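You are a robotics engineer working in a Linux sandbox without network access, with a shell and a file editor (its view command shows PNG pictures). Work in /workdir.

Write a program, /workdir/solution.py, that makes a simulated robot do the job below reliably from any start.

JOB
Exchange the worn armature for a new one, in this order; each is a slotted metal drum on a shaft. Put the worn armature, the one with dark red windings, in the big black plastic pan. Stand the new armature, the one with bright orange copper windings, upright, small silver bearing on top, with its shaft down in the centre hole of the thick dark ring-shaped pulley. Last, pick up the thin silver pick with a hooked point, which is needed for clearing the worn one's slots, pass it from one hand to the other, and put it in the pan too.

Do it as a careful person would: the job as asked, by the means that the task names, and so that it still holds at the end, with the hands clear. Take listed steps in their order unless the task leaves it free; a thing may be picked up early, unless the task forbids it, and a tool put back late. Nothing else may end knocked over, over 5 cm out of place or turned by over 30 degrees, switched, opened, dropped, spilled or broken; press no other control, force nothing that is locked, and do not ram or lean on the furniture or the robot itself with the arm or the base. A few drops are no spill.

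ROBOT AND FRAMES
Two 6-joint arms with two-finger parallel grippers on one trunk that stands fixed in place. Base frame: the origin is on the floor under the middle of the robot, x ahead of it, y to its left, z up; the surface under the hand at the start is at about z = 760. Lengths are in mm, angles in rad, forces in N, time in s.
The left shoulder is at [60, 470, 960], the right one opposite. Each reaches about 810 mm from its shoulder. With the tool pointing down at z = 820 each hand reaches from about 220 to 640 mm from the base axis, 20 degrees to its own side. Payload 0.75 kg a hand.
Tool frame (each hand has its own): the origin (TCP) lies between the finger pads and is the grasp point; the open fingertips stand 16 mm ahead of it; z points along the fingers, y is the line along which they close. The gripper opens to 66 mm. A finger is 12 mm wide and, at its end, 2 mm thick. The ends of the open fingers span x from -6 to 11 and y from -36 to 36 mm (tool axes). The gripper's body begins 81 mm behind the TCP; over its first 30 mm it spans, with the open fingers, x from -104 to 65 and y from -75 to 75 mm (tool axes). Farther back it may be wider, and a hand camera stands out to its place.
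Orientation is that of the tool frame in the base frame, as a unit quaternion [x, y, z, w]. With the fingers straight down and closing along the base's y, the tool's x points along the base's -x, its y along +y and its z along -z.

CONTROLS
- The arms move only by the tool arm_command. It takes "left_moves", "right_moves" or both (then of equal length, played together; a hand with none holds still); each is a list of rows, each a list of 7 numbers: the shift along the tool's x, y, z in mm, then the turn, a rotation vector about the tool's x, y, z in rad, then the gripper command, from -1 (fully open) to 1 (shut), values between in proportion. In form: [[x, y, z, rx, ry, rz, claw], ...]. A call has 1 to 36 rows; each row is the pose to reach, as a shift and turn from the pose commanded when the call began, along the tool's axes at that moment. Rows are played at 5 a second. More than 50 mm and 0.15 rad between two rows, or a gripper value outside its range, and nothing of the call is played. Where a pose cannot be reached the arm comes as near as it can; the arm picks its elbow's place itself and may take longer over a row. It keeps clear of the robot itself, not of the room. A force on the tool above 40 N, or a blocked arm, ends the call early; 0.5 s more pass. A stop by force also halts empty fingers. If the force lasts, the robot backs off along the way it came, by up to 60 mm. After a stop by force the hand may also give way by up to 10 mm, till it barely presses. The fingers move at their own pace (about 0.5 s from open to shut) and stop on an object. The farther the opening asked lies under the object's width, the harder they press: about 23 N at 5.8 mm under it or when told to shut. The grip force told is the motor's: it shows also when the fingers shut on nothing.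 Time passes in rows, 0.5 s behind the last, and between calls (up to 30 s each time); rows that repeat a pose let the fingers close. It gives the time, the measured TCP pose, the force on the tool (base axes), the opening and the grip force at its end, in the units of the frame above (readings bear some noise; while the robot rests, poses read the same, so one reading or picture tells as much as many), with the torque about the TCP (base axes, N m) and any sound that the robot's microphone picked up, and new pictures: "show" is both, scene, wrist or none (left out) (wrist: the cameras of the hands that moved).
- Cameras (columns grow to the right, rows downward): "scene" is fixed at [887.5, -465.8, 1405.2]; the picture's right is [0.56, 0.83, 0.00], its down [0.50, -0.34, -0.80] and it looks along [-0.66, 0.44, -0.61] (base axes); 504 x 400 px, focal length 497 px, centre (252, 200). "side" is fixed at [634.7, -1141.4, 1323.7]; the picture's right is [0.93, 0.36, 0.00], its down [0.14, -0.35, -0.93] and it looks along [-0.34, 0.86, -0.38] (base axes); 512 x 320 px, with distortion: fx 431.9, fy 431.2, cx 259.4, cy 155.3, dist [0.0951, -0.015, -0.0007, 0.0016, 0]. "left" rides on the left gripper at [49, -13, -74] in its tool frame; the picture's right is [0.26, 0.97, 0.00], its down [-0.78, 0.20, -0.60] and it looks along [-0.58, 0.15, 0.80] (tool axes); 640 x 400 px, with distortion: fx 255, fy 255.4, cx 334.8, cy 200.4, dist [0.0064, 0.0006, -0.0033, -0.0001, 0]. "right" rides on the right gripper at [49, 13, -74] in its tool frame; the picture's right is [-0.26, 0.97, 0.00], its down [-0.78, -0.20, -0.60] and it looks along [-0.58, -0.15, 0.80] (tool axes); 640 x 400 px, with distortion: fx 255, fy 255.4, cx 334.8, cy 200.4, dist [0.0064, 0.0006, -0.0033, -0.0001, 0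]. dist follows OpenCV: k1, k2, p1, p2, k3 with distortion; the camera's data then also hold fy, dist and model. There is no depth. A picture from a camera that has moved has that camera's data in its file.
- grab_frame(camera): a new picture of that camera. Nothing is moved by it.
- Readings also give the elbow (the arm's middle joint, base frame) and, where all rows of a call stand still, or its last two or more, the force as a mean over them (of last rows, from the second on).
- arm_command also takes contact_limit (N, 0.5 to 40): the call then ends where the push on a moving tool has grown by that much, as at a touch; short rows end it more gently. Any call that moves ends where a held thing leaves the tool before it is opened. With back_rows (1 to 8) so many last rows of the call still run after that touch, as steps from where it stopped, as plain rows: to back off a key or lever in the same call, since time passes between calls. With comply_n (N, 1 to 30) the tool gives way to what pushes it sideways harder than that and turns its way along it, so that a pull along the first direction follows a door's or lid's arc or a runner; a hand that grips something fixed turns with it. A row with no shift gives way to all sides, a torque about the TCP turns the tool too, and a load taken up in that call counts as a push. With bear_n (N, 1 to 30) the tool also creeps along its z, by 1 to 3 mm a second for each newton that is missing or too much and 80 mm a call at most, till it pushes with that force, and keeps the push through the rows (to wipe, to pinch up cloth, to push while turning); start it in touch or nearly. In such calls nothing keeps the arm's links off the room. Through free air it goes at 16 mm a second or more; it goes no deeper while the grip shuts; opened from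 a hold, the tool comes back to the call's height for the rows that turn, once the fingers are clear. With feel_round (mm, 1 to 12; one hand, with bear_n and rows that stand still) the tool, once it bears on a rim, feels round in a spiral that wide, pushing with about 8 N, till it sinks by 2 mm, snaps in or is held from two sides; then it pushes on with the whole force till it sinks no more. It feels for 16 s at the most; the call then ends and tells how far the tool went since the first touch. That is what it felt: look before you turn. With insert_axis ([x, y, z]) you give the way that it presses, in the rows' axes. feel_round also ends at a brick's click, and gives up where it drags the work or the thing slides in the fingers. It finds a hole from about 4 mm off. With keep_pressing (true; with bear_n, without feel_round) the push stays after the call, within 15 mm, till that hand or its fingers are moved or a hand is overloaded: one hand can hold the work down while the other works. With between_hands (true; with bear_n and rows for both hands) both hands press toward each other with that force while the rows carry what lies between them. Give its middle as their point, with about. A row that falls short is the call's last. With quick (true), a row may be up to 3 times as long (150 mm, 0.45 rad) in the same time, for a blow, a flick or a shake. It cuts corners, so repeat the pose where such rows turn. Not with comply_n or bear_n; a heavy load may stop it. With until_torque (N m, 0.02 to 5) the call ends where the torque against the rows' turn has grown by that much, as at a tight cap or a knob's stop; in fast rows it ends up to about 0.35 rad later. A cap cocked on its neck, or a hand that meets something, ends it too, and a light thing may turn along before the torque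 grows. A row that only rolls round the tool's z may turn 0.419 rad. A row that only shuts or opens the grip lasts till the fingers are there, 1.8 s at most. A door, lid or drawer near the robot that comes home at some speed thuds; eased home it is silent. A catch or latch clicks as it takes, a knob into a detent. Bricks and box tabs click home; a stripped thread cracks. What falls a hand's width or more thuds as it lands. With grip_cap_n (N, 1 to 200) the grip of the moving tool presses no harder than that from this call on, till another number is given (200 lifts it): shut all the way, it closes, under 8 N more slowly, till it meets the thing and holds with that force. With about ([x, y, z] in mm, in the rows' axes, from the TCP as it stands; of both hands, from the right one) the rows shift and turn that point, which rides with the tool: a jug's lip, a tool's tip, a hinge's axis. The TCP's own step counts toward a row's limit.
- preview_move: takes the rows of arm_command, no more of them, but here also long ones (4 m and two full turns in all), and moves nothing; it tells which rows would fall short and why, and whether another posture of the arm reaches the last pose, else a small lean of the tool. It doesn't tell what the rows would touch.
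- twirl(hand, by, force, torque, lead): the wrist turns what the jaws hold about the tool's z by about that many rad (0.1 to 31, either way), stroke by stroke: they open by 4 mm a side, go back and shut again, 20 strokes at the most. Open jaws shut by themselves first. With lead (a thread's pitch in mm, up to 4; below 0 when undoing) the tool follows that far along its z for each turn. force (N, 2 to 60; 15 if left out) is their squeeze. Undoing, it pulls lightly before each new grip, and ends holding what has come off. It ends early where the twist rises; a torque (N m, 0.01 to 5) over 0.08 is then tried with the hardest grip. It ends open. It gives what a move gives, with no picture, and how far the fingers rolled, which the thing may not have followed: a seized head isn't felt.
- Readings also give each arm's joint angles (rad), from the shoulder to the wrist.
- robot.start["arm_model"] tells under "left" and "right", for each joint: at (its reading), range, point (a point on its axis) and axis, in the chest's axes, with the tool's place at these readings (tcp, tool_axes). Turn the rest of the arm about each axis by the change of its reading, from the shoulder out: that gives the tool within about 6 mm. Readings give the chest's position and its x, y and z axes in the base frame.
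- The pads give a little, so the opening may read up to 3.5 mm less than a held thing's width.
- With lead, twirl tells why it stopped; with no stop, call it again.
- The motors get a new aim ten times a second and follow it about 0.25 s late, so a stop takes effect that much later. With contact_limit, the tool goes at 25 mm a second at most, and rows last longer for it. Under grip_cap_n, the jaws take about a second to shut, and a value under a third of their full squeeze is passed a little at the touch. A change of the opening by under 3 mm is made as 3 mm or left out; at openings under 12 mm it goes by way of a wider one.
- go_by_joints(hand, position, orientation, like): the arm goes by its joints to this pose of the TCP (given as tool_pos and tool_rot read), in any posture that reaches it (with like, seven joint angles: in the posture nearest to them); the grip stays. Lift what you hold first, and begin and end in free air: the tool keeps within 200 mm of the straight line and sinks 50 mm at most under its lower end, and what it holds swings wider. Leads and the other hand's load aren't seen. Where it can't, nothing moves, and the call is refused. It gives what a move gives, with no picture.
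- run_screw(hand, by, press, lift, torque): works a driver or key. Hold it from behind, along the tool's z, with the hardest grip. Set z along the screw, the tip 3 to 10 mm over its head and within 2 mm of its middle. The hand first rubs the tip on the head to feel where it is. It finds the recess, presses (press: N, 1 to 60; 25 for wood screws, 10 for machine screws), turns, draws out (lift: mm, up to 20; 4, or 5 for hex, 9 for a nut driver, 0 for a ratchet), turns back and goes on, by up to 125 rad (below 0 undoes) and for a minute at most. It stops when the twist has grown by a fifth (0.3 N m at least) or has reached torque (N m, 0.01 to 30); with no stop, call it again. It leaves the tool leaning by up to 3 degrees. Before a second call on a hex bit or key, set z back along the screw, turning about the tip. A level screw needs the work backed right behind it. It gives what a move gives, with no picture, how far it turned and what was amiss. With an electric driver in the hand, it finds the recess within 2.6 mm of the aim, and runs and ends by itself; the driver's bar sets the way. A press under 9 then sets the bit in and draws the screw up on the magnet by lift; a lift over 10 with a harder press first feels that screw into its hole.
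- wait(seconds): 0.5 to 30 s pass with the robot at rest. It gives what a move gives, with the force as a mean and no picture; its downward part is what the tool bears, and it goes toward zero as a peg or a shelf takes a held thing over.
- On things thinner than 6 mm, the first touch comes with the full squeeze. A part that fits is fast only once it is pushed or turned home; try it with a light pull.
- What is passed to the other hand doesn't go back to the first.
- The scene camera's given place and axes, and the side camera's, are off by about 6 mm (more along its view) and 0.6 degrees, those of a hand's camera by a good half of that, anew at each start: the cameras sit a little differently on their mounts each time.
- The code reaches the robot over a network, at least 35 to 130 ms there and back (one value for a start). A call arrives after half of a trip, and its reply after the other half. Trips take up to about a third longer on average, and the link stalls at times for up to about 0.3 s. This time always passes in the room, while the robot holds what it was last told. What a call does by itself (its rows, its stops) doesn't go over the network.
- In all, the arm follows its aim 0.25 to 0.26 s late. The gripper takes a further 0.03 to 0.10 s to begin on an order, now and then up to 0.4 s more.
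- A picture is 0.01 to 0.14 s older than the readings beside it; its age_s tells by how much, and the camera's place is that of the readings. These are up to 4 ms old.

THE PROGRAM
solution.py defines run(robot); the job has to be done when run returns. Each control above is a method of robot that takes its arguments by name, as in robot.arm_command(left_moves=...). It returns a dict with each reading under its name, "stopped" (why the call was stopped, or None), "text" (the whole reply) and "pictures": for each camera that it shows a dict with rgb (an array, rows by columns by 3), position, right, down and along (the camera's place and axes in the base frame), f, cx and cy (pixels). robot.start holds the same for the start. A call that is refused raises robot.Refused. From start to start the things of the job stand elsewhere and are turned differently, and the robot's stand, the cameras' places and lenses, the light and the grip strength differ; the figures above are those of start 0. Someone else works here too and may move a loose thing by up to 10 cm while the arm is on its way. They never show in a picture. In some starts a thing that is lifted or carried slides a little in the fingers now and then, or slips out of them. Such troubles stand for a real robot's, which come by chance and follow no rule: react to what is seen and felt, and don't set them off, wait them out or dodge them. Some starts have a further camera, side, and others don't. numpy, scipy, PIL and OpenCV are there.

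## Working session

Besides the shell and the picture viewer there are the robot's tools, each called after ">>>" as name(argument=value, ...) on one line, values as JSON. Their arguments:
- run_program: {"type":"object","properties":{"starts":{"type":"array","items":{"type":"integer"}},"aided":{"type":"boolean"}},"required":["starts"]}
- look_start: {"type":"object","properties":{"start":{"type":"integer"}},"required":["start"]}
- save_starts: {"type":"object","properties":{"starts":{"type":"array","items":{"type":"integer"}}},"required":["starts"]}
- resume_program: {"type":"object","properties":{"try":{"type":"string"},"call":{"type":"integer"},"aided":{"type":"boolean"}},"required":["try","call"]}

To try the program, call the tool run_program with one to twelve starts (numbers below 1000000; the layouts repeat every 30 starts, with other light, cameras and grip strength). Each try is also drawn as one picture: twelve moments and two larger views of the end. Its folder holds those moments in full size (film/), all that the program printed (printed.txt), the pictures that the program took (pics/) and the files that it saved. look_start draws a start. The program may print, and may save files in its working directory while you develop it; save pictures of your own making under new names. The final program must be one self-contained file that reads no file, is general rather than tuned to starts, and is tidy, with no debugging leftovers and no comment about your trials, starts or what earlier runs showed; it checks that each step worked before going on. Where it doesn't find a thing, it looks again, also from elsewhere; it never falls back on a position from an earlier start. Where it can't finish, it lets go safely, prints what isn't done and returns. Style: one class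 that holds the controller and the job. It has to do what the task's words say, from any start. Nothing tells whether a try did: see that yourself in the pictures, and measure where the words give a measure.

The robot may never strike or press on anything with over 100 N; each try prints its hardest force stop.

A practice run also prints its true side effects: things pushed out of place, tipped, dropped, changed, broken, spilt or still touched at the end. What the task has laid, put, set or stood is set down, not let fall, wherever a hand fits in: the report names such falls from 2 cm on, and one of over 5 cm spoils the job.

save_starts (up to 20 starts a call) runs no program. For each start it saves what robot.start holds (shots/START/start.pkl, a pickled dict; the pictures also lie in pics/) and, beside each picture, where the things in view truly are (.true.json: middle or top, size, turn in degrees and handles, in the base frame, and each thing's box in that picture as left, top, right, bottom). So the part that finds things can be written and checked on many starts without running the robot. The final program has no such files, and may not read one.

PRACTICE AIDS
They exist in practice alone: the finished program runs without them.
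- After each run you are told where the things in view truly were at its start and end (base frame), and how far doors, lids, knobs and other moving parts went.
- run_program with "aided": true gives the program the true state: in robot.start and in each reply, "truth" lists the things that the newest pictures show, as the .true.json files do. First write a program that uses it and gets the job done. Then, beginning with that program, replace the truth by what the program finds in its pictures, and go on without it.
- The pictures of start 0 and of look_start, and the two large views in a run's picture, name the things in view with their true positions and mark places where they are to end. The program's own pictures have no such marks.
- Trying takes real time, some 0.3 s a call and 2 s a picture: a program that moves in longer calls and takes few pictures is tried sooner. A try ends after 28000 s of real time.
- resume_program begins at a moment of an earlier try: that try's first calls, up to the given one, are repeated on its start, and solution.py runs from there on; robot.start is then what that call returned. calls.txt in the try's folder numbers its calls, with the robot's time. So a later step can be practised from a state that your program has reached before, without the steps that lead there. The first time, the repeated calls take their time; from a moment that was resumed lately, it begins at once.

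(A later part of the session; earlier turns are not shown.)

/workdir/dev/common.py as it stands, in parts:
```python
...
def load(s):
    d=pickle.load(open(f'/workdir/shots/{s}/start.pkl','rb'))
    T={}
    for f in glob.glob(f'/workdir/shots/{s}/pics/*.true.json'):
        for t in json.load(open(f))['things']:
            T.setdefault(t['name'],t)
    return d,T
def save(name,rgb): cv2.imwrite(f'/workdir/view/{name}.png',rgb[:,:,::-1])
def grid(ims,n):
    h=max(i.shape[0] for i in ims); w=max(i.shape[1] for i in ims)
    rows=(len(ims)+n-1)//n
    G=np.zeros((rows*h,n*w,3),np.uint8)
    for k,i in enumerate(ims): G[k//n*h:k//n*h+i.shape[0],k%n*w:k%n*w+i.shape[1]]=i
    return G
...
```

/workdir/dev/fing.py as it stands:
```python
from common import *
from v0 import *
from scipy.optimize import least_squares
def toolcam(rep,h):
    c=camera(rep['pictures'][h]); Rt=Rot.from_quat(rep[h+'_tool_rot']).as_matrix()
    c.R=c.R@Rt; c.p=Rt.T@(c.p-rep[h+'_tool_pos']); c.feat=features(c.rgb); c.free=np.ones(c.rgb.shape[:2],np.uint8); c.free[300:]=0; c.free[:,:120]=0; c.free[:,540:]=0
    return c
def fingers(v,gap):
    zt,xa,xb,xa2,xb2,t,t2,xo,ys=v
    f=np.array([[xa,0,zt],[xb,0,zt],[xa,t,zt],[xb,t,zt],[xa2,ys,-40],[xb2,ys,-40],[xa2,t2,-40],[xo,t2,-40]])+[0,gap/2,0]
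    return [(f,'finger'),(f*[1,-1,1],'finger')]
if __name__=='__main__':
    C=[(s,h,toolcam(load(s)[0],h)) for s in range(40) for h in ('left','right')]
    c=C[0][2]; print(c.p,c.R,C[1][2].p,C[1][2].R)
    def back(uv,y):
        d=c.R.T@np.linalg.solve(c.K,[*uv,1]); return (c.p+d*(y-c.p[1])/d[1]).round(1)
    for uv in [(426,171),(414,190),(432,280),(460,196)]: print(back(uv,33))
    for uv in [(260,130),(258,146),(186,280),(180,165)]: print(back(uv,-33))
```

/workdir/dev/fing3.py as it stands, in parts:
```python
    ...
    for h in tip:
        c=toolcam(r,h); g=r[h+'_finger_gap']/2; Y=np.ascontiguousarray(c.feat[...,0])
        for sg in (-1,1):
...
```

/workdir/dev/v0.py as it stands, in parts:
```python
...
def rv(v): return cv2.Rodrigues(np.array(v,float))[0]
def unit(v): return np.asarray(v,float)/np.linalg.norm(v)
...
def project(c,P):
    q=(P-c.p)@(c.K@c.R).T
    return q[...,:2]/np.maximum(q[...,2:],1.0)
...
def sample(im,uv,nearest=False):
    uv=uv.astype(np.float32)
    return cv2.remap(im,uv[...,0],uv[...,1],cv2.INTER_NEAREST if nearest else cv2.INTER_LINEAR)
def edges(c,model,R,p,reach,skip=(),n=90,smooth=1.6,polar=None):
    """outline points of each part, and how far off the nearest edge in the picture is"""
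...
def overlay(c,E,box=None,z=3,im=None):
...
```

```bash
cd /workdir/dev; cat > kin.py <<'E'
from v0 import *
J6=[0,1,3,4,5,6]
class Arm:
    def __init__(s,m,chest):
        s.at=np.array(m['at'])[J6]; s.pt=np.array(m['point'])[J6]+chest; s.ax=np.array([unit(a) for a in np.array(m['axis'])[J6]])
        s.p=np.array(m['tcp'])+chest; u,_,vt=np.linalg.svd(np.array(m['tool_axes']).T); s.R=u@vt; s.rng=np.array(m['range'])[J6]
    def fk(s,q):
        R=np.eye(3); t=np.zeros(3); A=[]; O=[]
        for a,o,d in zip(s.ax,s.pt,q-s.at):
            A.append(R@a); O.append(R@o+t); R=R@rv(a*d); t=O[-1]-R@o
        p=R@s.p+t; A=np.array(A)
        return p,R@s.R,np.vstack([np.cross(A,p-np.array(O)).T,A.T])
    def ik(s,p,R,q):
        for _ in range(30):
            p0,R0,J=s.fk(q); e=np.r_[p-p0,Rot.from_matrix(R@R0.T).as_rotvec()]
            d=np.linalg.solve(J,e); q=q+d*min(1,0.4/np.abs(d).max())
            if np.abs(d).max()<1e-6: break
        return q
E
cat > fr.py <<'E'
from common import *
from kin import *
np.set_printoptions(suppress=True,precision=1,linewidth=200)
P=[]
for s in (1,3,4,7,14):
  L=pickle.load(open(f'../runs/005_start{s}/log.pkl','rb')); st=L[0][2]
  for h in ('left','right'):
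    A=Arm(st['arm_model'][h],np.array(st['chest position'])); E=[];D=[];FK=[]; qp=None; F=[]
    for tag,cmd,r in L[1:]:
        q=np.array(r[h+'_joint angles'])[J6]; p,R,J=A.fk(q); FK.append(np.r_[p-r[h+'_tool_pos'],np.degrees(Rot.from_matrix(R@Rot.from_quat(r[h+'_tool_rot']).as_matrix().T).as_rotvec())])
        qm=A.ik(np.array(r[h+'_tool_pos']),Rot.from_quat(r[h+'_tool_rot']).as_matrix(),q); qc=A.ik(*cmd[h],q)
        if qp is not None and np.abs(qc-qp).max()>1e-4: E.append((qm-qc)*1000); D.append((qc-qp)*1000); F.append((J.T@np.r_[np.array(r[h+'_ft_force'])/1000,r[h+'_ft_torque']]))
        qp=qc
    E=np.array(E);D=np.array(D);F=np.array(F)
    print(s,h,'fk err',np.abs(FK).max(0),' up:',np.array([np.median(E[D[:,j]>40,j]) for j in range(6)]),'down:',np.array([np.median(E[D[:,j]<-40,j]) for j in range(6)]), 'Nm/rad',np.array([np.polyfit(E[:,j]/1000,F[:,j],1)[0] for j in range(6)]))
    if s==1 and h=='right':
        for e,d in list(zip(E,D))[4:]: print(d,e)
E
python3 fr.py 2>&1 | head -60
```

```text
1 left fk err [0.6 0.6 0.7 0.2 0.1 0.2]  up: [  1.9 -10.6  -7.    1.   -4.9   1.5] down: [ 0.5  7.4 11.7 -5.7  5.6 -2.8] Nm/rad [  -5.7  -30.9  373.     0.8 -155.9    2.1]
1 right fk err [0.8 0.5 0.8 0.1 0.2 0.2]  up: [ 0.9 -9.9 -3.9 -2.5 -4.9  0.5] down: [ 5.2 23.4 11.1 -3.8  7.   4.2] Nm/rad [  76.9   11.1  491.3   -7.4 -369.8   -0.5]
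[ 253.5   60.6 -155.5 -152.8   91.2  662.7] [  4.5 -10.9  14.   -3.   -7.9   0.4]
[-118.9 -104.2  182.3  157.4 -174.   -44.1] [ 6.3 26.7 -8.3 -6.5  8.2  6. ]
[-54.7   3.4 -63.3  -1.  121.4 -99.3] [ 7.4 23.5  7.5 -3.7  0.5  7.7]
[ -64.7  -37.5  281.9 -121.7 -254.  -655.3] [  5.2  28.5 -10.7   0.2   9.4   2.5]
[ 193.9 -301.2  364.2 -102.  -232.4  585.4] [ 0.9 20.  -3.9 -4.7  2.1  0.7]
[-135.5  437.4 -617.    56.1  384.2 -665.5] [  2.6 -12.2  12.   -1.7  -3.1   5.8]
[ 386.    36.7  -64.5 -261.1   55.4 1399.6] [-0.1 -4.5  4.1 -7.6  0.4 -3.6]
[-156.6 -257.8  455.6  108.9 -418.6 -271.7] [ 12.3  28.7  -8.5 -16.4  11.6  18.3]
[-0.   2.   7.3 -1.4 -9.1  2.5] [  9.1  26.   -6.9 -13.6  10.8  14.7]
[-0.   2.1  7.2 -1.4 -9.1  2.6] [  8.   24.1 -10.3 -10.7  13.6   9.1]
[-0.   2.2  7.1 -1.5 -9.   2.6] [  8.2  21.3 -11.9  -9.3  13.6   8.3]
[ 0.  -2.2 -7.1  1.5  9.  -2.6] [  6.3  22.   -2.4 -12.5   2.3  12. ]
[ 0.  -2.1 -7.2  1.4  9.1 -2.6] [  6.2  24.    3.1 -11.8   3.5  12.8]
[ 0.  -2.  -7.3  1.4  9.1 -2.5] [  4.3  26.6   8.7 -11.6   1.9   7.9]
[ 0.  -1.9 -7.4  1.4  9.1 -2.5] [  4.7  27.9   6.5 -12.    3.   10.1]
[ 0.  -1.8 -7.5  1.3  9.1 -2.5] [  4.9  28.6   7.3 -14.1   3.2  13. ]
[ 0.  -1.7 -7.7  1.3  9.2 -2.5] [  5.3  29.3   9.1 -14.5   0.9  14. ]
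[-4.4  2.6 -3.7  2.   0.1 -5.2] [  5.5  26.5   6.9 -12.8   1.2  11. ]
[-4.4  2.6 -3.8  2.   0.2 -5.2] [  6.3  22.9   8.6 -11.6   1.7  11.2]
[-4.3  2.7 -3.8  2.   0.2 -5.2] [  6.5  19.5   7.6 -10.4   1.2   9.8]
[ 1.9  6.1 -8.8 -0.4  3.   1.5] [  4.7  13.8  11.3 -10.3   0.1   9.8]
[ 1.9  6.1 -8.8 -0.4  3.   1.4] [ 2.4  7.6  8.4 -9.5  3.1  7.9]
[ 1.9  6.2 -8.9 -0.4  3.1  1.4] [  1.7   0.5   8.2 -11.3   3.6   8.9]
[ 4.3 -2.7  3.9 -1.9 -0.2  5.1] [ 2.1  3.   3.3 -9.4  3.8  5.8]
[ 4.3 -2.6  3.8 -1.9 -0.2  5.1] [ 1.7  7.4 -3.  -9.3  6.3  7.4]
[ 4.3 -2.6  3.8 -1.9 -0.2  5.1] [ 2.7  7.7 -2.7 -9.9  2.6  6.6]
[-1.8 -6.2  8.9  0.4 -3.  -1.3] [  5.   15.   -8.4 -11.3   9.1   9.4]
[-1.8 -6.2  8.8  0.4 -3.  -1.4] [  6.1  20.2 -10.3  -9.9  10.   10.3]
[-1.9 -6.1  8.7  0.4 -3.  -1.4] [ 6.7 24.8 -9.4 -9.4 10.1  9.3]
[-1915.4  -188.4   146.6   225.3   418.  -1358.7] [ 0.7 -1.2 18.7 18.9 -8.4  0.1]
3 left fk err [0.5 0.8 0.7 0.2 0.2 0.1]  up: [-1.  -9.8 -6.8  4.8 -3.9 -4. ] down: [-0.3 20.9  8.7  5.9  4.5 -4.5] Nm/rad [  14.7  -47.6  314.    -2.4 -362.9    3.6]
3 right fk err [0.7 0.7 0.7 0.2 0.2 0.1]  up: [ -2.6 -10.8   5.7  -1.9  -6.8  -1.7] down: [ 0.8 24.3 13.7 -1.1 -6.9 -1.2] Nm/rad [  38.   -83.3  278.7    0.  -274.     2.4]
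4 left fk err [0.6 0.6 1.  0.2 0.2 0.1]  up: [ -0.6 -16.8  -5.   -0.4  -7.   -0.7] down: [-0.5 12.  16.1  2.2  2.5 -4.6] Nm/rad [  45.6  -30.   395.     8.1 -207.     2.7]
4 right fk err [0.6 0.4 0.8 0.2 0.1 0.1]  up: [-0.3 -5.5 -2.4 -4.  -1.6  0.3] down: [ 2.9 20.6  7.4  0.   2.6  4.7] Nm/rad [  42.3   14.4  356.4    2.3 -173.4   -0. ]
7 left fk err [0.7 0.6 0.8 0.2 0.1 0.1]  up: [-1.  -8.4 -2.5  0.4 -4.9 -1.6] down: [-0.1 20.3 14.4  2.4  1.3 -0.9] Nm/rad [  -2.5  -23.5  251.     5.9 -204.5    2.2]
7 right fk err [0.6 0.7 0.9 0.2 0.1 0.2]  up: [  0.3 -14.1   3.5  -6.   -5.3   1.1] down: [-3.6 14.  13.2 -4.   0.4 -1.9] Nm/rad [ -41.9  -32.7  393.    -1.4 -310.7    3.2]
14 left fk err [0.5 0.7 0.7 0.1 0.2 0.2]  up: [ -2.8 -10.6  -5.8   2.5  -4.6  -7.5] down: [-3.8 21.  15.4  1.6  2.5 -1.2] Nm/rad [ 15.1   6.  346.7  -5.7 103.5   0.1]
14 right fk err [0.6 0.9 0.8 0.2 0.2 0.1]  up: [ -2.8 -13.8   8.1  -6.4  -4.   -4.4] down: [ 2.9  2.7 10.  -2.7 -1.1  3.8] Nm/rad [  22.5  -76.3  286.6   -0.4 -207.7    1.1]
```

```bash
cd /workdir/dev; python3 -c "
from common import *
ims=[]
L=pickle.load(open('../runs/005_start3/log.pkl','rb'))
for tag,_,r in L:
    if tag=='claw': ims+=[(255*(r['pictures'][h]['rgb']/255.)**0.6).astype(np.uint8) for h in ('left','right')]
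save('a',grid(ims,2))
"
```

```text
(no output)
```

View /workdir/view/a.png

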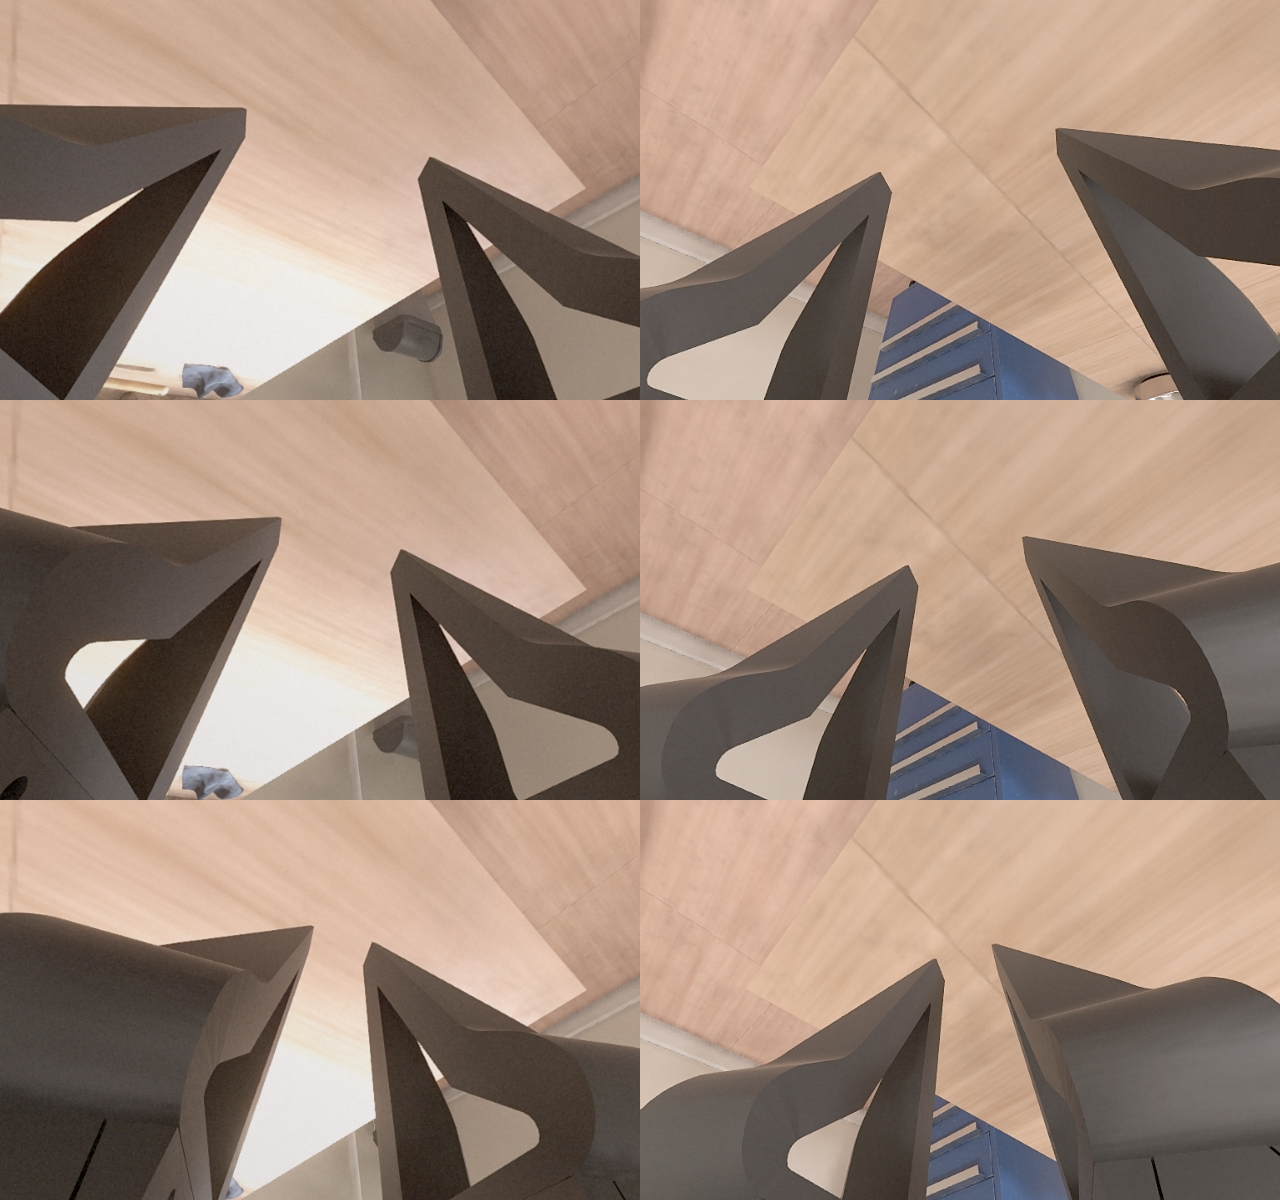

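```bash
cd /workdir/dev; cat > fing4.py <<'E'
from fing import *
from scipy.optimize import least_squares
np.set_printoptions(suppress=True,precision=2,linewidth=200)
def fingers(v,gap):
    zt,xa,xb,xa2,xb2,t,t2,xo,ys,xt,g0=v
    f=np.array([[xa,0,zt],[xb,0,zt],[xa,t,zt],[xt,t,zt],[xa2,ys,-40],[xb2,ys,-40],[xa2,t2,-40],[xo,t2,-40]])+[0,gap/2+g0,0]
    return [(f,'finger'),(f*[1,-1,1],'finger')]
G=[]
for s in (1,3,4,7,14):
    L=pickle.load(open(f'../runs/005_start{s}/log.pkl','rb'))
    for h in ('left','right'):
        cs=[]
        for tag,_,r in L:
            if tag=='claw':
                c=toolcam(r,h); c.gap=r[h+'_finger_gap']; c.free[:]=1; c.free[290:]=0
                y=(c.rgb.astype(np.float32).mean(2)/100); c.feat=np.dstack([cv2.GaussianBlur(y,(0,0),.6),y*0,y*0]); cs.append(c)
                if len(cs)>1: c.R=cs[0].R; c.p=cs[0].p
        G.append(cs)
def E_(c,v,x,reach):
    R=rv(x[3:]); E=edges(c,fingers(v,c.gap),R,x[:3],reach,n=400,polar=1); X=(E[:,:3]-x[:3])@R
    return E[(X[:,2]>-12)|((X[:,0]<0)&(X[:,2]>-36))]
def coarse(c,v):
    E=E_(c,v,np.zeros(6),1)
    g=np.stack(np.meshgrid(*[np.arange(-15,15.1,1.2)]*3),-1).reshape(-1,3)
    x=project(c,E[None,:,:3]+g[:,None]); Y=np.ascontiguousarray(cv2.GaussianBlur(c.feat[...,0],(0,0),1.2))
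    sc=np.clip(sample(Y,x+E[:,3:5]*2)-sample(Y,x-E[:,3:5]*2),-0.5,0.8).mean(1)
    return np.r_[g[sc.argmax()],0,0,0]
v=np.array([14,-2,7.6,-20.6,24,1.7,23,18.6,4.9,7.4,0])
X=np.array([coarse(cs[0],v) for cs in G])
for it,reach in enumerate((6,4,3,2,2,1.5,1.5)):
    EE=[[E_(c,v,x,reach) for c in cs] for cs,x in zip(G,X)]
    TG=[[project(c,E[:,:3])+E[:,3:5]*E[:,5:6] for c,E in zip(cs,Es)] for cs,Es in zip(G,EE)]
    def res(u):
        vv=u[:len(v)]; XX=u[len(v):].reshape(-1,6); out=[]
        for cs,Es,tgs,x in zip(G,EE,TG,XX):
            R=rv(x[3:])
            for c,E,tg in zip(cs,Es,tgs):
                M=fingers(vv,c.gap); d=np.zeros(len(E))
                for i in (0,1):
                    uv=project(c,M[i][0]@R.T+x[:3]); hh=uv[cv2.convexHull(uv.astype(np.float32),returnPoints=False).ravel()]
                    seg=np.roll(hh,-1,0)-hh; n=seg[:,::-1]*[1,-1]/np.linalg.norm(seg,axis=1)[:,None]; m=E[:,7]==i
                    d[m]=((tg[m,None]-hh)*n).sum(2).max(1)
                out.append(d*E[:,6])
            out.append(x[3:]*40)
        return np.concatenate(out+[(vv-v)*([300,300]+[.2]*9)])
    S=least_squares(res,np.r_[v,X.ravel()],loss='cauchy',f_scale=0.5,max_nfev=15,x_scale='jac')
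    v=S.x[:len(v)]; X=S.x[len(v):].reshape(-1,6); print(v,np.median(np.abs(S.fun)),np.percentile(np.abs(S.fun),90))
print(np.c_[X[:,:3],np.degrees(X[:,3:])]); print(X.mean(0))
save('a',grid([overlay(G[i][k],EE[i][k],(140,90,540,300),1.9) for i,k in ((0,0),(1,0),(2,2),(5,1))],2))
E
time python3 fing4.py
```

```text
[ 14.    -1.97   8.05 -21.37  22.06   2.13  24.74  18.89   5.31   7.66  -0.05] 0.09385846856366177 0.2368406426876228
[ 14.    -1.97   8.12 -21.65  22.06   2.08  25.6   18.7    5.48   7.77  -0.09] 0.08170773910912929 0.19559424696415229
[ 14.    -1.97   8.12 -21.67  22.06   2.05  25.67  18.66   5.49   7.8   -0.09] 0.07989800598883877 0.19408225611712335
[ 14.    -1.97   8.11 -21.68  22.06   2.04  25.7   18.65   5.49   7.8   -0.09] 0.07946797413857394 0.1952791295728105
[ 14.    -1.97   8.1  -21.68  22.06   2.05  25.68  18.66   5.49   7.8   -0.09] 0.07899218234729669 0.19489964765888682
[ 14.    -1.97   8.1  -21.69  22.06   2.05  25.7   18.64   5.49   7.8   -0.09] 0.07953219050637514 0.19414596735003653
[ 14.    -1.97   8.1  -21.69  22.06   2.05  25.69  18.65   5.49   7.8   -0.09] 0.07955716616769282 0.19436486279808632
[[ 4.86  1.83 -1.23  0.01  0.21  0.07]
 [ 1.01  1.02 -2.15 -0.04 -0.2   0.04]
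 [ 7.61 -1.45 -3.35  0.06  0.03  0.32]
 [ 1.74 -2.   -3.87 -0.04  0.18  0.13]
 [ 2.06  0.15  2.66 -0.13 -0.    0.25]
 [-8.49 -3.67  5.08 -0.13 -0.1  -0.1 ]
 [-1.71 -3.42 -1.77  0.16 -0.34 -0.21]
 [-3.5  -1.05  2.94  0.06  0.01  0.12]
 [-0.69 -1.86  0.71  0.04  0.2   0.47]
 [-0.47 -3.66 -0.16  0.3  -0.17 -0.33]]
[ 0.24 -1.41 -0.11  0.   -0.    0.  ]
real	0m10.928s
user	0m14.079s
sys	0m0.479s
```

```bash
cd /workdir
cat > dev/vis.py <<'E'
from types import SimpleNamespace

import cv2
import numpy as np
from scipy.ndimage import gaussian_filter1d
from scipy.spatial.transform import Rotation

BENCH = 760.0
UP = np.array([0.0, 0.0, 1.0])


def unit(v):
    return np.asarray(v, float) / max(np.linalg.norm(v), 1e-9)


def rot(v):
    """Rotation matrix of a rotation vector."""
    return cv2.Rodrigues(np.array(v, float))[0]


def rotvec(R):
    return Rotation.from_matrix(R).as_rotvec()


def swing(a, b):
    """The smallest rotation that turns direction a into direction b."""
    n = np.cross(unit(a), unit(b))
    return rot(unit(n) * np.arctan2(np.linalg.norm(n), unit(a) @ unit(b)))


def ring(r, z):
    a = np.arange(40) * np.pi / 20
    return np.c_[r * np.cos(a), r * np.sin(a), np.full(40, z)]


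def rounded(length, width, r, z):
    a = (np.arange(4)[:, None] + np.linspace(0, 1, 7)).ravel() * np.pi / 2
    corner = np.repeat([[1, 1], [-1, 1], [-1, -1], [1, -1]], 7, axis=0) * [length / 2 - r, width / 2 - r]
    return np.c_[corner + r * np.c_[np.cos(a), np.sin(a)], np.full(28, z)]


def turned(*steps):
    """A body of revolution as a stack of convex parts: (points, material)."""
    return [(np.vstack([ring(r0, z0), ring(r1, z1)]), material) for z0, r0, z1, r1, material in steps]


def armature(winding):
    return turned((0, 4.7, 34, 4.7, 'shaft'), (34, 28, 44, 31, winding), (44, 38, 64, 38, 'drum'),
                  (64, 38, 64, 38, 'face'), (64, 31, 73, 29, winding), (73, 20, 80, 14, 'leads'),
                  (80, 13, 91.5, 13, 'commutator'), (91.5, 4.7, 95.5, 4.7, 'shaft'),
                  (95.5, 11, 103, 11, 'silver'), (103, 4.7, 110, 4.7, 'silver'))


MODELS = {
    'worn': armature('wine'),
    'new': armature('copper'),
    'pulley': turned((0, 52, 4, 52, 'black'), (4, 48, 30, 48, 'black'), (30, 52, 36, 52, 'black'),
                     (36, 40, 36, 40, 'plate'), (36, 23, 36, 23, 'seal'), (36, 17.5, 36, 17.5, 'black')),
    'pan': [(np.vstack([rounded(184, 124, 20, 0), rounded(212, 152, 22, 55)]), 'black'),
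            (np.vstack([rounded(220, 160, 25, 54), rounded(220, 160, 25, 58)]), 'black')],
}
FINGER = np.array([[-2, 0, 16], [8.1, 0, 16], [-2, 2.05, 16], [7.8, 2.05, 16], [-21.7, 5.5, -38],
                   [22.1, 5.5, -38], [-21.7, 25.7, -38], [18.65, 25.7, -38]])
FINGER_ROOT = np.array([[x, y, z] for x in (-30, 30) for y in (3, 34) for z in (-36, -62)])


def fingers(gap, parts=(FINGER,)):
    return [((part + [0, gap / 2 - 0.1, 0]) * [1, side, 1], 'black') for side in (1, -1) for part in parts]


def camera(picture):
    """An undistorted picture with its pinhole camera and its colours relative to the bench."""
    K = np.array([[picture['f'], 0, picture['cx'] - 0.5],
                  [0, picture.get('fy', picture['f']), picture['cy'] - 0.5], [0, 0, 1]])
    rgb = picture['rgb']
    if 'dist' in picture:
        maps = cv2.initUndistortRectifyMap(K, np.array(picture['dist'], float), None, K, rgb.shape[1::-1], cv2.CV_32FC1)
        rgb = cv2.remap(rgb, *maps, cv2.INTER_CUBIC, borderMode=cv2.BORDER_REPLICATE)
    u, _, vt = np.linalg.svd(np.array([picture['right'], picture['down'], picture['along']], float))
    smooth = cv2.GaussianBlur(rgb.astype(np.float32), (0, 0), 0.6)
    mix = np.float32([[1 / 3, 1, 0], [1 / 3, -1, 1], [1 / 3, 0, -1]])
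    tone = np.log(smooth + 6) @ mix
    warmth = tone[..., 1] + tone[..., 2]
    wood = (smooth[..., 0] > 110) & (smooth[..., 0] < 250) & (warmth > 0.25) & (warmth < 0.7)
    tone -= np.median(tone[wood], axis=0) if wood.sum() > 2000 else np.float32([5.1, 0.25, 0.2])
    return SimpleNamespace(K=K, R=u @ vt, p=np.array(picture['position'], float), rgb=rgb, tone=tone,
                           level=smooth / 255 @ mix, free=np.ones(rgb.shape[:2], np.uint8))


def project(cam, points):
    q = (points - cam.p) @ (cam.K @ cam.R).T
    return q[..., :2] / np.maximum(q[..., 2:], 1.0)


def ray(cam, pixel):
    return unit(cam.R.T @ np.linalg.solve(cam.K, [pixel[0], pixel[1], 1.0]))


def on_level(cam, pixel, z):
    d = ray(cam, pixel)
    return cam.p + d * (z - cam.p[2]) / min(d[2], -0.05)


def sample(image, pixels, method=cv2.INTER_LINEAR):
    pixels = np.float32(pixels)
    return cv2.remap(image, pixels[..., 0], pixels[..., 1], method)


def render(cam, model, R, p):
    """For each pixel, the number (from 1) of the model's part that shows there."""
    parts = np.zeros(cam.free.shape, np.uint8)
    height = (cam.p - p) @ R[:, 2]
    for i in sorted(range(len(model)), key=lambda i: -abs(model[i][0][:, 2].mean() - height)):
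        corners = np.clip(project(cam, model[i][0] @ R.T + p), -4000, 4000)
        cv2.fillConvexPoly(parts, cv2.convexHull(np.int32(corners * 16 + 0.5)), i + 1, cv2.LINE_8, 4)
    return parts


def edges(cam, model, R, p, reach, skip=()):
    """Visible outline points of a model: place, normal, offset of the nearest edge (px), weight, part."""
    parts, rows = render(cam, model, R, p), [np.zeros((0, 8))]
    steps = np.arange(-np.ceil(reach) - 2, np.ceil(reach) + 2.1, 0.5)
    for i, (points, material) in enumerate(model):
        world = points @ R.T + p
        hull = world[cv2.convexHull(np.float32(project(cam, world)), returnPoints=False).ravel()]
        hull = np.vstack([hull, hull[:1]])
        depth = (hull - cam.p) @ cam.R[2]
        if material in skip or len(hull) < 4 or depth.min() < 10:
            continue
        sides = np.diff(project(cam, hull), axis=0)
        lengths = np.linalg.norm(sides, axis=1) + 1e-9
        run = np.r_[0, np.cumsum(lengths)]
        count = int(np.clip(run[-1] / 2.5, 16, 300))
        at = (np.arange(count) + 0.5) * run[-1] / count
        j = np.searchsorted(run, at) - 1
        share = (at - run[j]) / lengths[j]
        share = share / depth[j + 1] / (share / depth[j + 1] + (1 - share) / depth[j])
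        place = hull[j] + (hull[j + 1] - hull[j]) * share[:, None]
        pixel, tangent = project(cam, place)[:, None], (sides[j] / lengths[j, None])[:, None]
        normal = tangent[..., ::-1] * [1, -1]
        line = pixel + normal * steps[:, None]
        inner, outer = sample(parts, pixel + normal * [[-1.2], [1.2]], cv2.INTER_NEAREST).T
        shown = (inner == i + 1) & (outer != i + 1) & sample(cam.free, line, cv2.INTER_NEAREST).all(axis=1)
        if shown.sum() < 3:
            continue
        strip = sum(sample(cam.level, line + tangent * shift) for shift in (-0.8, 0, 0.8)) / 3
        rise = (strip[:, 4:] - strip[:, :-4]) * [1, 1.5, 1.5] * shown[:, None, None]
        rise = gaussian_filter1d(rise, 1.6, axis=0, mode='wrap')
        rise = np.linalg.norm(rise, axis=2) / np.maximum(gaussian_filter1d(shown * 1.0, 1.6, mode='wrap'), 0.3)[:, None]
        peaks = (rise[:, 1:-1] >= rise[:, 2:]) & (rise[:, 1:-1] > rise[:, :-2])
        worth = peaks * np.sqrt(rise[:, 1:-1]) * np.exp(-0.75 * (steps[3:-3] / reach) ** 2)
        k, n = worth.argmax(axis=1) + 1, np.arange(count)
        before, peak, after = rise[n, k - 1], rise[n, k], rise[n, k + 1]
        offset = steps[k + 2] + np.clip(0.25 * (before - after) / np.minimum(before - 2 * peak + after, -1e-6), -0.5, 0.5)
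        weight = np.clip(peak / (strip[n, k + 2, 0] + 0.15) / 0.2, 0, 1) * peaks.any(axis=1)
        rows.append(np.c_[place, normal[:, 0], offset, weight * min(1, run[-1] / count / 2.5), np.full(count, i)][shown])
    return np.vstack(rows)


def edge_jacobian(cam, found, centre):
    """Pixels that each outline point moves along its normal per shift (mm) and turn about centre (rad)."""
    M = cam.K @ cam.R
    q, normal = (found[:, :3] - cam.p) @ M.T, found[:, 3:5]
    shift = (normal @ M[:2] - (normal * q[:, :2]).sum(axis=1)[:, None] / q[:, 2:] * M[2]) / q[:, 2:]
    return np.c_[shift, np.cross(found[:, :3] - centre, shift)]


def fit(cam, model, R, p, spread, reaches=(6, 4, 3, 2, 2, 1.5), skip=(), keep=None):
    """Move a model onto the picture's edges; spread is how far its shift and turn are known already."""
    prior, total = np.diag(1 / np.square(spread)), np.zeros(6)
    middle = np.vstack([points for points, _ in model]).mean(axis=0)
    support, info, found = 0.0, prior, np.zeros((0, 8))
    for reach in reaches:
        found = edges(cam, model, R, p, reach, skip)
        if keep:
            found = found[keep((found[:, :3] - p) @ R)]
        if len(found) < 12:
            return SimpleNamespace(R=R, p=p, support=0.0, info=prior, found=found)
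        centre = R @ middle + p
        J, weight = edge_jacobian(cam, found, centre), found[:, 6]
        for _ in range(4):
            info = (J.T * weight) @ J / 4
            step = np.linalg.solve(info + prior, (J.T * weight) @ found[:, 5] / 4 - prior @ total)
            weight = found[:, 6] / (1 + np.square((found[:, 5] - J @ step) / (0.3 + reach / 4)))
        total += step
        R = rot(step[3:]) @ R
        p, support = centre + step[:3] - R @ middle, weight.mean()
    return SimpleNamespace(R=R, p=p, support=support, info=info, found=found)


def mount_error(cam, gap):
    """Where a camera, given in its tool frame, truly sees the fingers."""
    model = fingers(gap)

    def keep(points):
        return points[:, 2] > np.where(points[:, 0] < 0, -34, -10)

    outline = edges(cam, model, np.eye(3), np.zeros(3), 1)
    outline = outline[keep(outline)][::3]
    shifts = np.mgrid[-18:18.1:1.5, -12:12.1:1.2, -18:18.1:1.5].reshape(3, -1).T
    pixels, bright = project(cam, outline[:, :3] + shifts[:, None]), cv2.GaussianBlur(cam.level[..., 0], (0, 0), 1.2)
    contrast = sample(bright, pixels + 2.5 * outline[:, 3:5]) - sample(bright, pixels - 2.5 * outline[:, 3:5])
    shift = shifts[np.clip(contrast, -0.1, 0.25).mean(axis=1).argmax()]
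    return fit(cam, model, np.eye(3), shift, [20, 20, 20, 0.006, 0.006, 0.006], (4, 3, 2, 1.5, 1.5), keep=keep)
E
cat > dev/dbg.py <<'E'
from common import *
import numpy as np, cv2
np.set_printoptions(suppress=True,precision=1,linewidth=200)
def overlay(V,c,E,size=380,text='',box=None):
    x=V.project(c,E[:,:3]) if len(E) else np.array([[100,0],[500,300.]])
    m=(x.min(0)+x.max(0))/2; w=(x.max(0)-x.min(0)).max()+24
    if box is not None: m,w=np.array(box[:2]),box[2]
    z=size/w; M=np.array([[z,0,size/2-m[0]*z],[0,z,size/2-m[1]*z]],float)
    im=cv2.warpAffine((255*(c.rgb/255.)**0.7).astype(np.uint8),M,(size,size),flags=cv2.INTER_CUBIC)
    for xx,e in zip(x,E):
        a=M@[*xx,1]; b=M@[*(xx+e[3:5]*e[5]),1]
        if e[6]>0.3: cv2.line(im,tuple(np.int32(a+.5)),tuple(np.int32(b+.5)),(255,255,0))
        cv2.circle(im,tuple(np.int32(a+.5)),0,(0,255,255),-1)
    for i,t in enumerate(text.split('\n')): cv2.putText(im,t,(3,12+12*i),0,0.4,(0,0,0),3); cv2.putText(im,t,(3,12+12*i),0,0.4,(255,255,255),1)
    return im
def tool(V,r,h): return V.Rotation.from_quat(r[h+'_tool_rot']).as_matrix(),np.array(r[h+'_tool_pos'])
def mount(V,r,h):
    c=V.camera(r['pictures'][h]); R,p=tool(V,r,h); c.R=c.R@R; c.p=R.T@(c.p-p)
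    f=V.mount_error(c,r[h+'_finger_gap'])
    return c.R@f.R, f.R.T@(c.p-f.p), f
def handcam(V,r,h,m):
    c=V.camera(r['pictures'][h]); c.R,c.p=m[0],m[1]
    c.free=np.uint8(cv2.dilate(V.render(c,V.fingers(r[h+'_finger_gap'],(V.FINGER,V.FINGER_ROOT)),np.eye(3),np.zeros(3)),np.ones((5,5)))==0)
    R,p=tool(V,r,h); c.R=m[0]@R.T; c.p=R@m[1]+p
    return c
E
cd dev; python3 -c "
from dbg import *
import vis as V, time
ims=[]
for s in (1,3,4,7,14):
    L=pickle.load(open(f'../runs/005_start{s}/log.pkl','rb'))
    for h in ('left','right'):
        o=[]
        for tag,_,r in L:
            if tag in('start','claw') or (tag=='view' and h in r['pictures'] and len(o)<6):
                m=mount(V,r,h); o.append('%s %.2f'%(m[1],m[2].support))
                if s==3 and h=='left' and tag=='claw':
                    c=handcam(V,r,h,m); ims.append(c.rgb//(1+c.free[...,None]*0)+np.uint8(60*(1-c.free))[...,None]*np.uint8([0,1,0])*(c.rgb<190))
        print(s,h,*o)
save('a',grid(ims,3)[::2,::2])
"
```

```text
1 left [ 42.2 -10.2 -63.3] 0.74 [ 44.2 -14.2 -70.8] 0.99 [ 44.1 -14.2 -70.6] 0.99 [ 44.3 -14.2 -70.9] 0.99 [ 44.3 -14.4 -70.9] 0.97 [ 44.3 -14.3 -71. ] 0.92
1 right [ 47.3  11.9 -70.4] 0.94 [ 47.3  11.9 -70.5] 0.99 [ 47.3  11.8 -70.4] 0.99 [ 47.6  11.9 -71. ] 0.98 [ 47.3  11.8 -70.6] 0.97 [ 47.3  11.8 -70.6] 0.91
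3 left [ 40.4 -12.2 -68.8] 0.86 [ 40.5 -12.1 -68.7] 0.98 [ 40.5 -12.  -68.6] 0.95 [ 40.7 -12.  -69.2] 0.98 [ 40.5 -12.1 -69.1] 0.90 [ 40.5 -12.1 -69. ] 0.94
3 right [ 46.6  14.7 -69. ] 0.88 [ 46.6  14.8 -68.9] 0.99 [ 46.6  14.7 -68.8] 0.99 [ 46.9  14.8 -69.6] 0.99 [ 46.7  14.7 -68.8] 0.97 [ 46.6  14.6 -68.9] 0.95
4 left [ 44.9  -9.9 -67.1] 0.77 [ 47.  -13.9 -74.6] 0.99 [ 46.9 -13.8 -74.2] 0.98 [ 46.8 -13.7 -74.1] 0.99 [ 47.  -14.  -74.6] 0.92 [ 47.  -13.8 -74.7] 0.89
4 right [ 56.2  16.4 -77.3] 0.86 [ 56.3  16.3 -77.1] 0.98 [ 56.1  16.1 -76.6] 0.98 [ 55.7  15.9 -75.6] 0.94 [ 56.6  16.  -77.4] 0.90 [ 56.5  16.1 -77.4] 0.95
7 left [ 49.7  -9.9 -70.1] 0.90 [ 49.7  -9.8 -70.1] 0.98 [ 49.7  -9.9 -70.2] 0.98 [ 49.6  -9.8 -69.6] 0.96 [ 49.7  -9.9 -70.4] 0.93 [ 49.8  -9.8 -70.5] 0.85
7 right [ 51.9  14.  -75.5] 0.88 [ 51.9  13.8 -75.5] 0.99 [ 51.9  13.9 -75.3] 0.99 [ 51.5  13.8 -74.4] 0.95 [ 52.   13.8 -75.4] 0.98 [ 52.   13.7 -75.5] 0.95
14 left [ 46.9  -6.4 -64.9] 0.73 [ 49.5 -10.6 -73. ] 0.95 [ 49.4 -10.5 -72.8] 0.97 [ 49.7 -10.4 -73. ] 0.97 [ 49.5 -10.6 -73.2] 0.87 [ 49.5 -10.8 -72.9] 0.89
14 right [ 48.7  16.6 -72.6] 0.94 [ 48.6  16.5 -72.6] 0.98 [ 48.7  16.4 -72.3] 0.97 [ 48.8  16.3 -72.4] 0.97 [ 48.6  16.4 -72.7] 0.95 [ 48.5  16.4 -72.6] 0.97
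```

View /workdir/view/a.png

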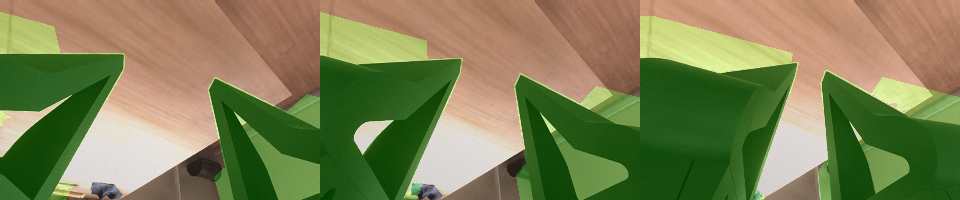

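```bash
cd /workdir; ls; ls dev runs; wc -l dev/*.py
```

```text
dev
pics
runs
shots
solution.py
start0
view
dev:
base.py
col.py
common.py
dbg.py
exp1.py
exp2.py
exp3.py
fing.py
fing2.py
fing3.py
fing4.py
fr.py
kin.py
v0.py
vis.py

runs:
003_start0
004_start4
005_start1
005_start14
005_start3
005_start4
005_start7
   55 dev/base.py
   37 dev/col.py
   35 dev/common.py
   25 dev/dbg.py
   25 dev/exp1.py
   27 dev/exp2.py
   23 dev/exp3.py
   18 dev/fing.py
   38 dev/fing2.py
   23 dev/fing3.py
   49 dev/fing4.py
   17 dev/fr.py
   18 dev/kin.py
   86 dev/v0.py
  204 dev/vis.py
  680 total
```

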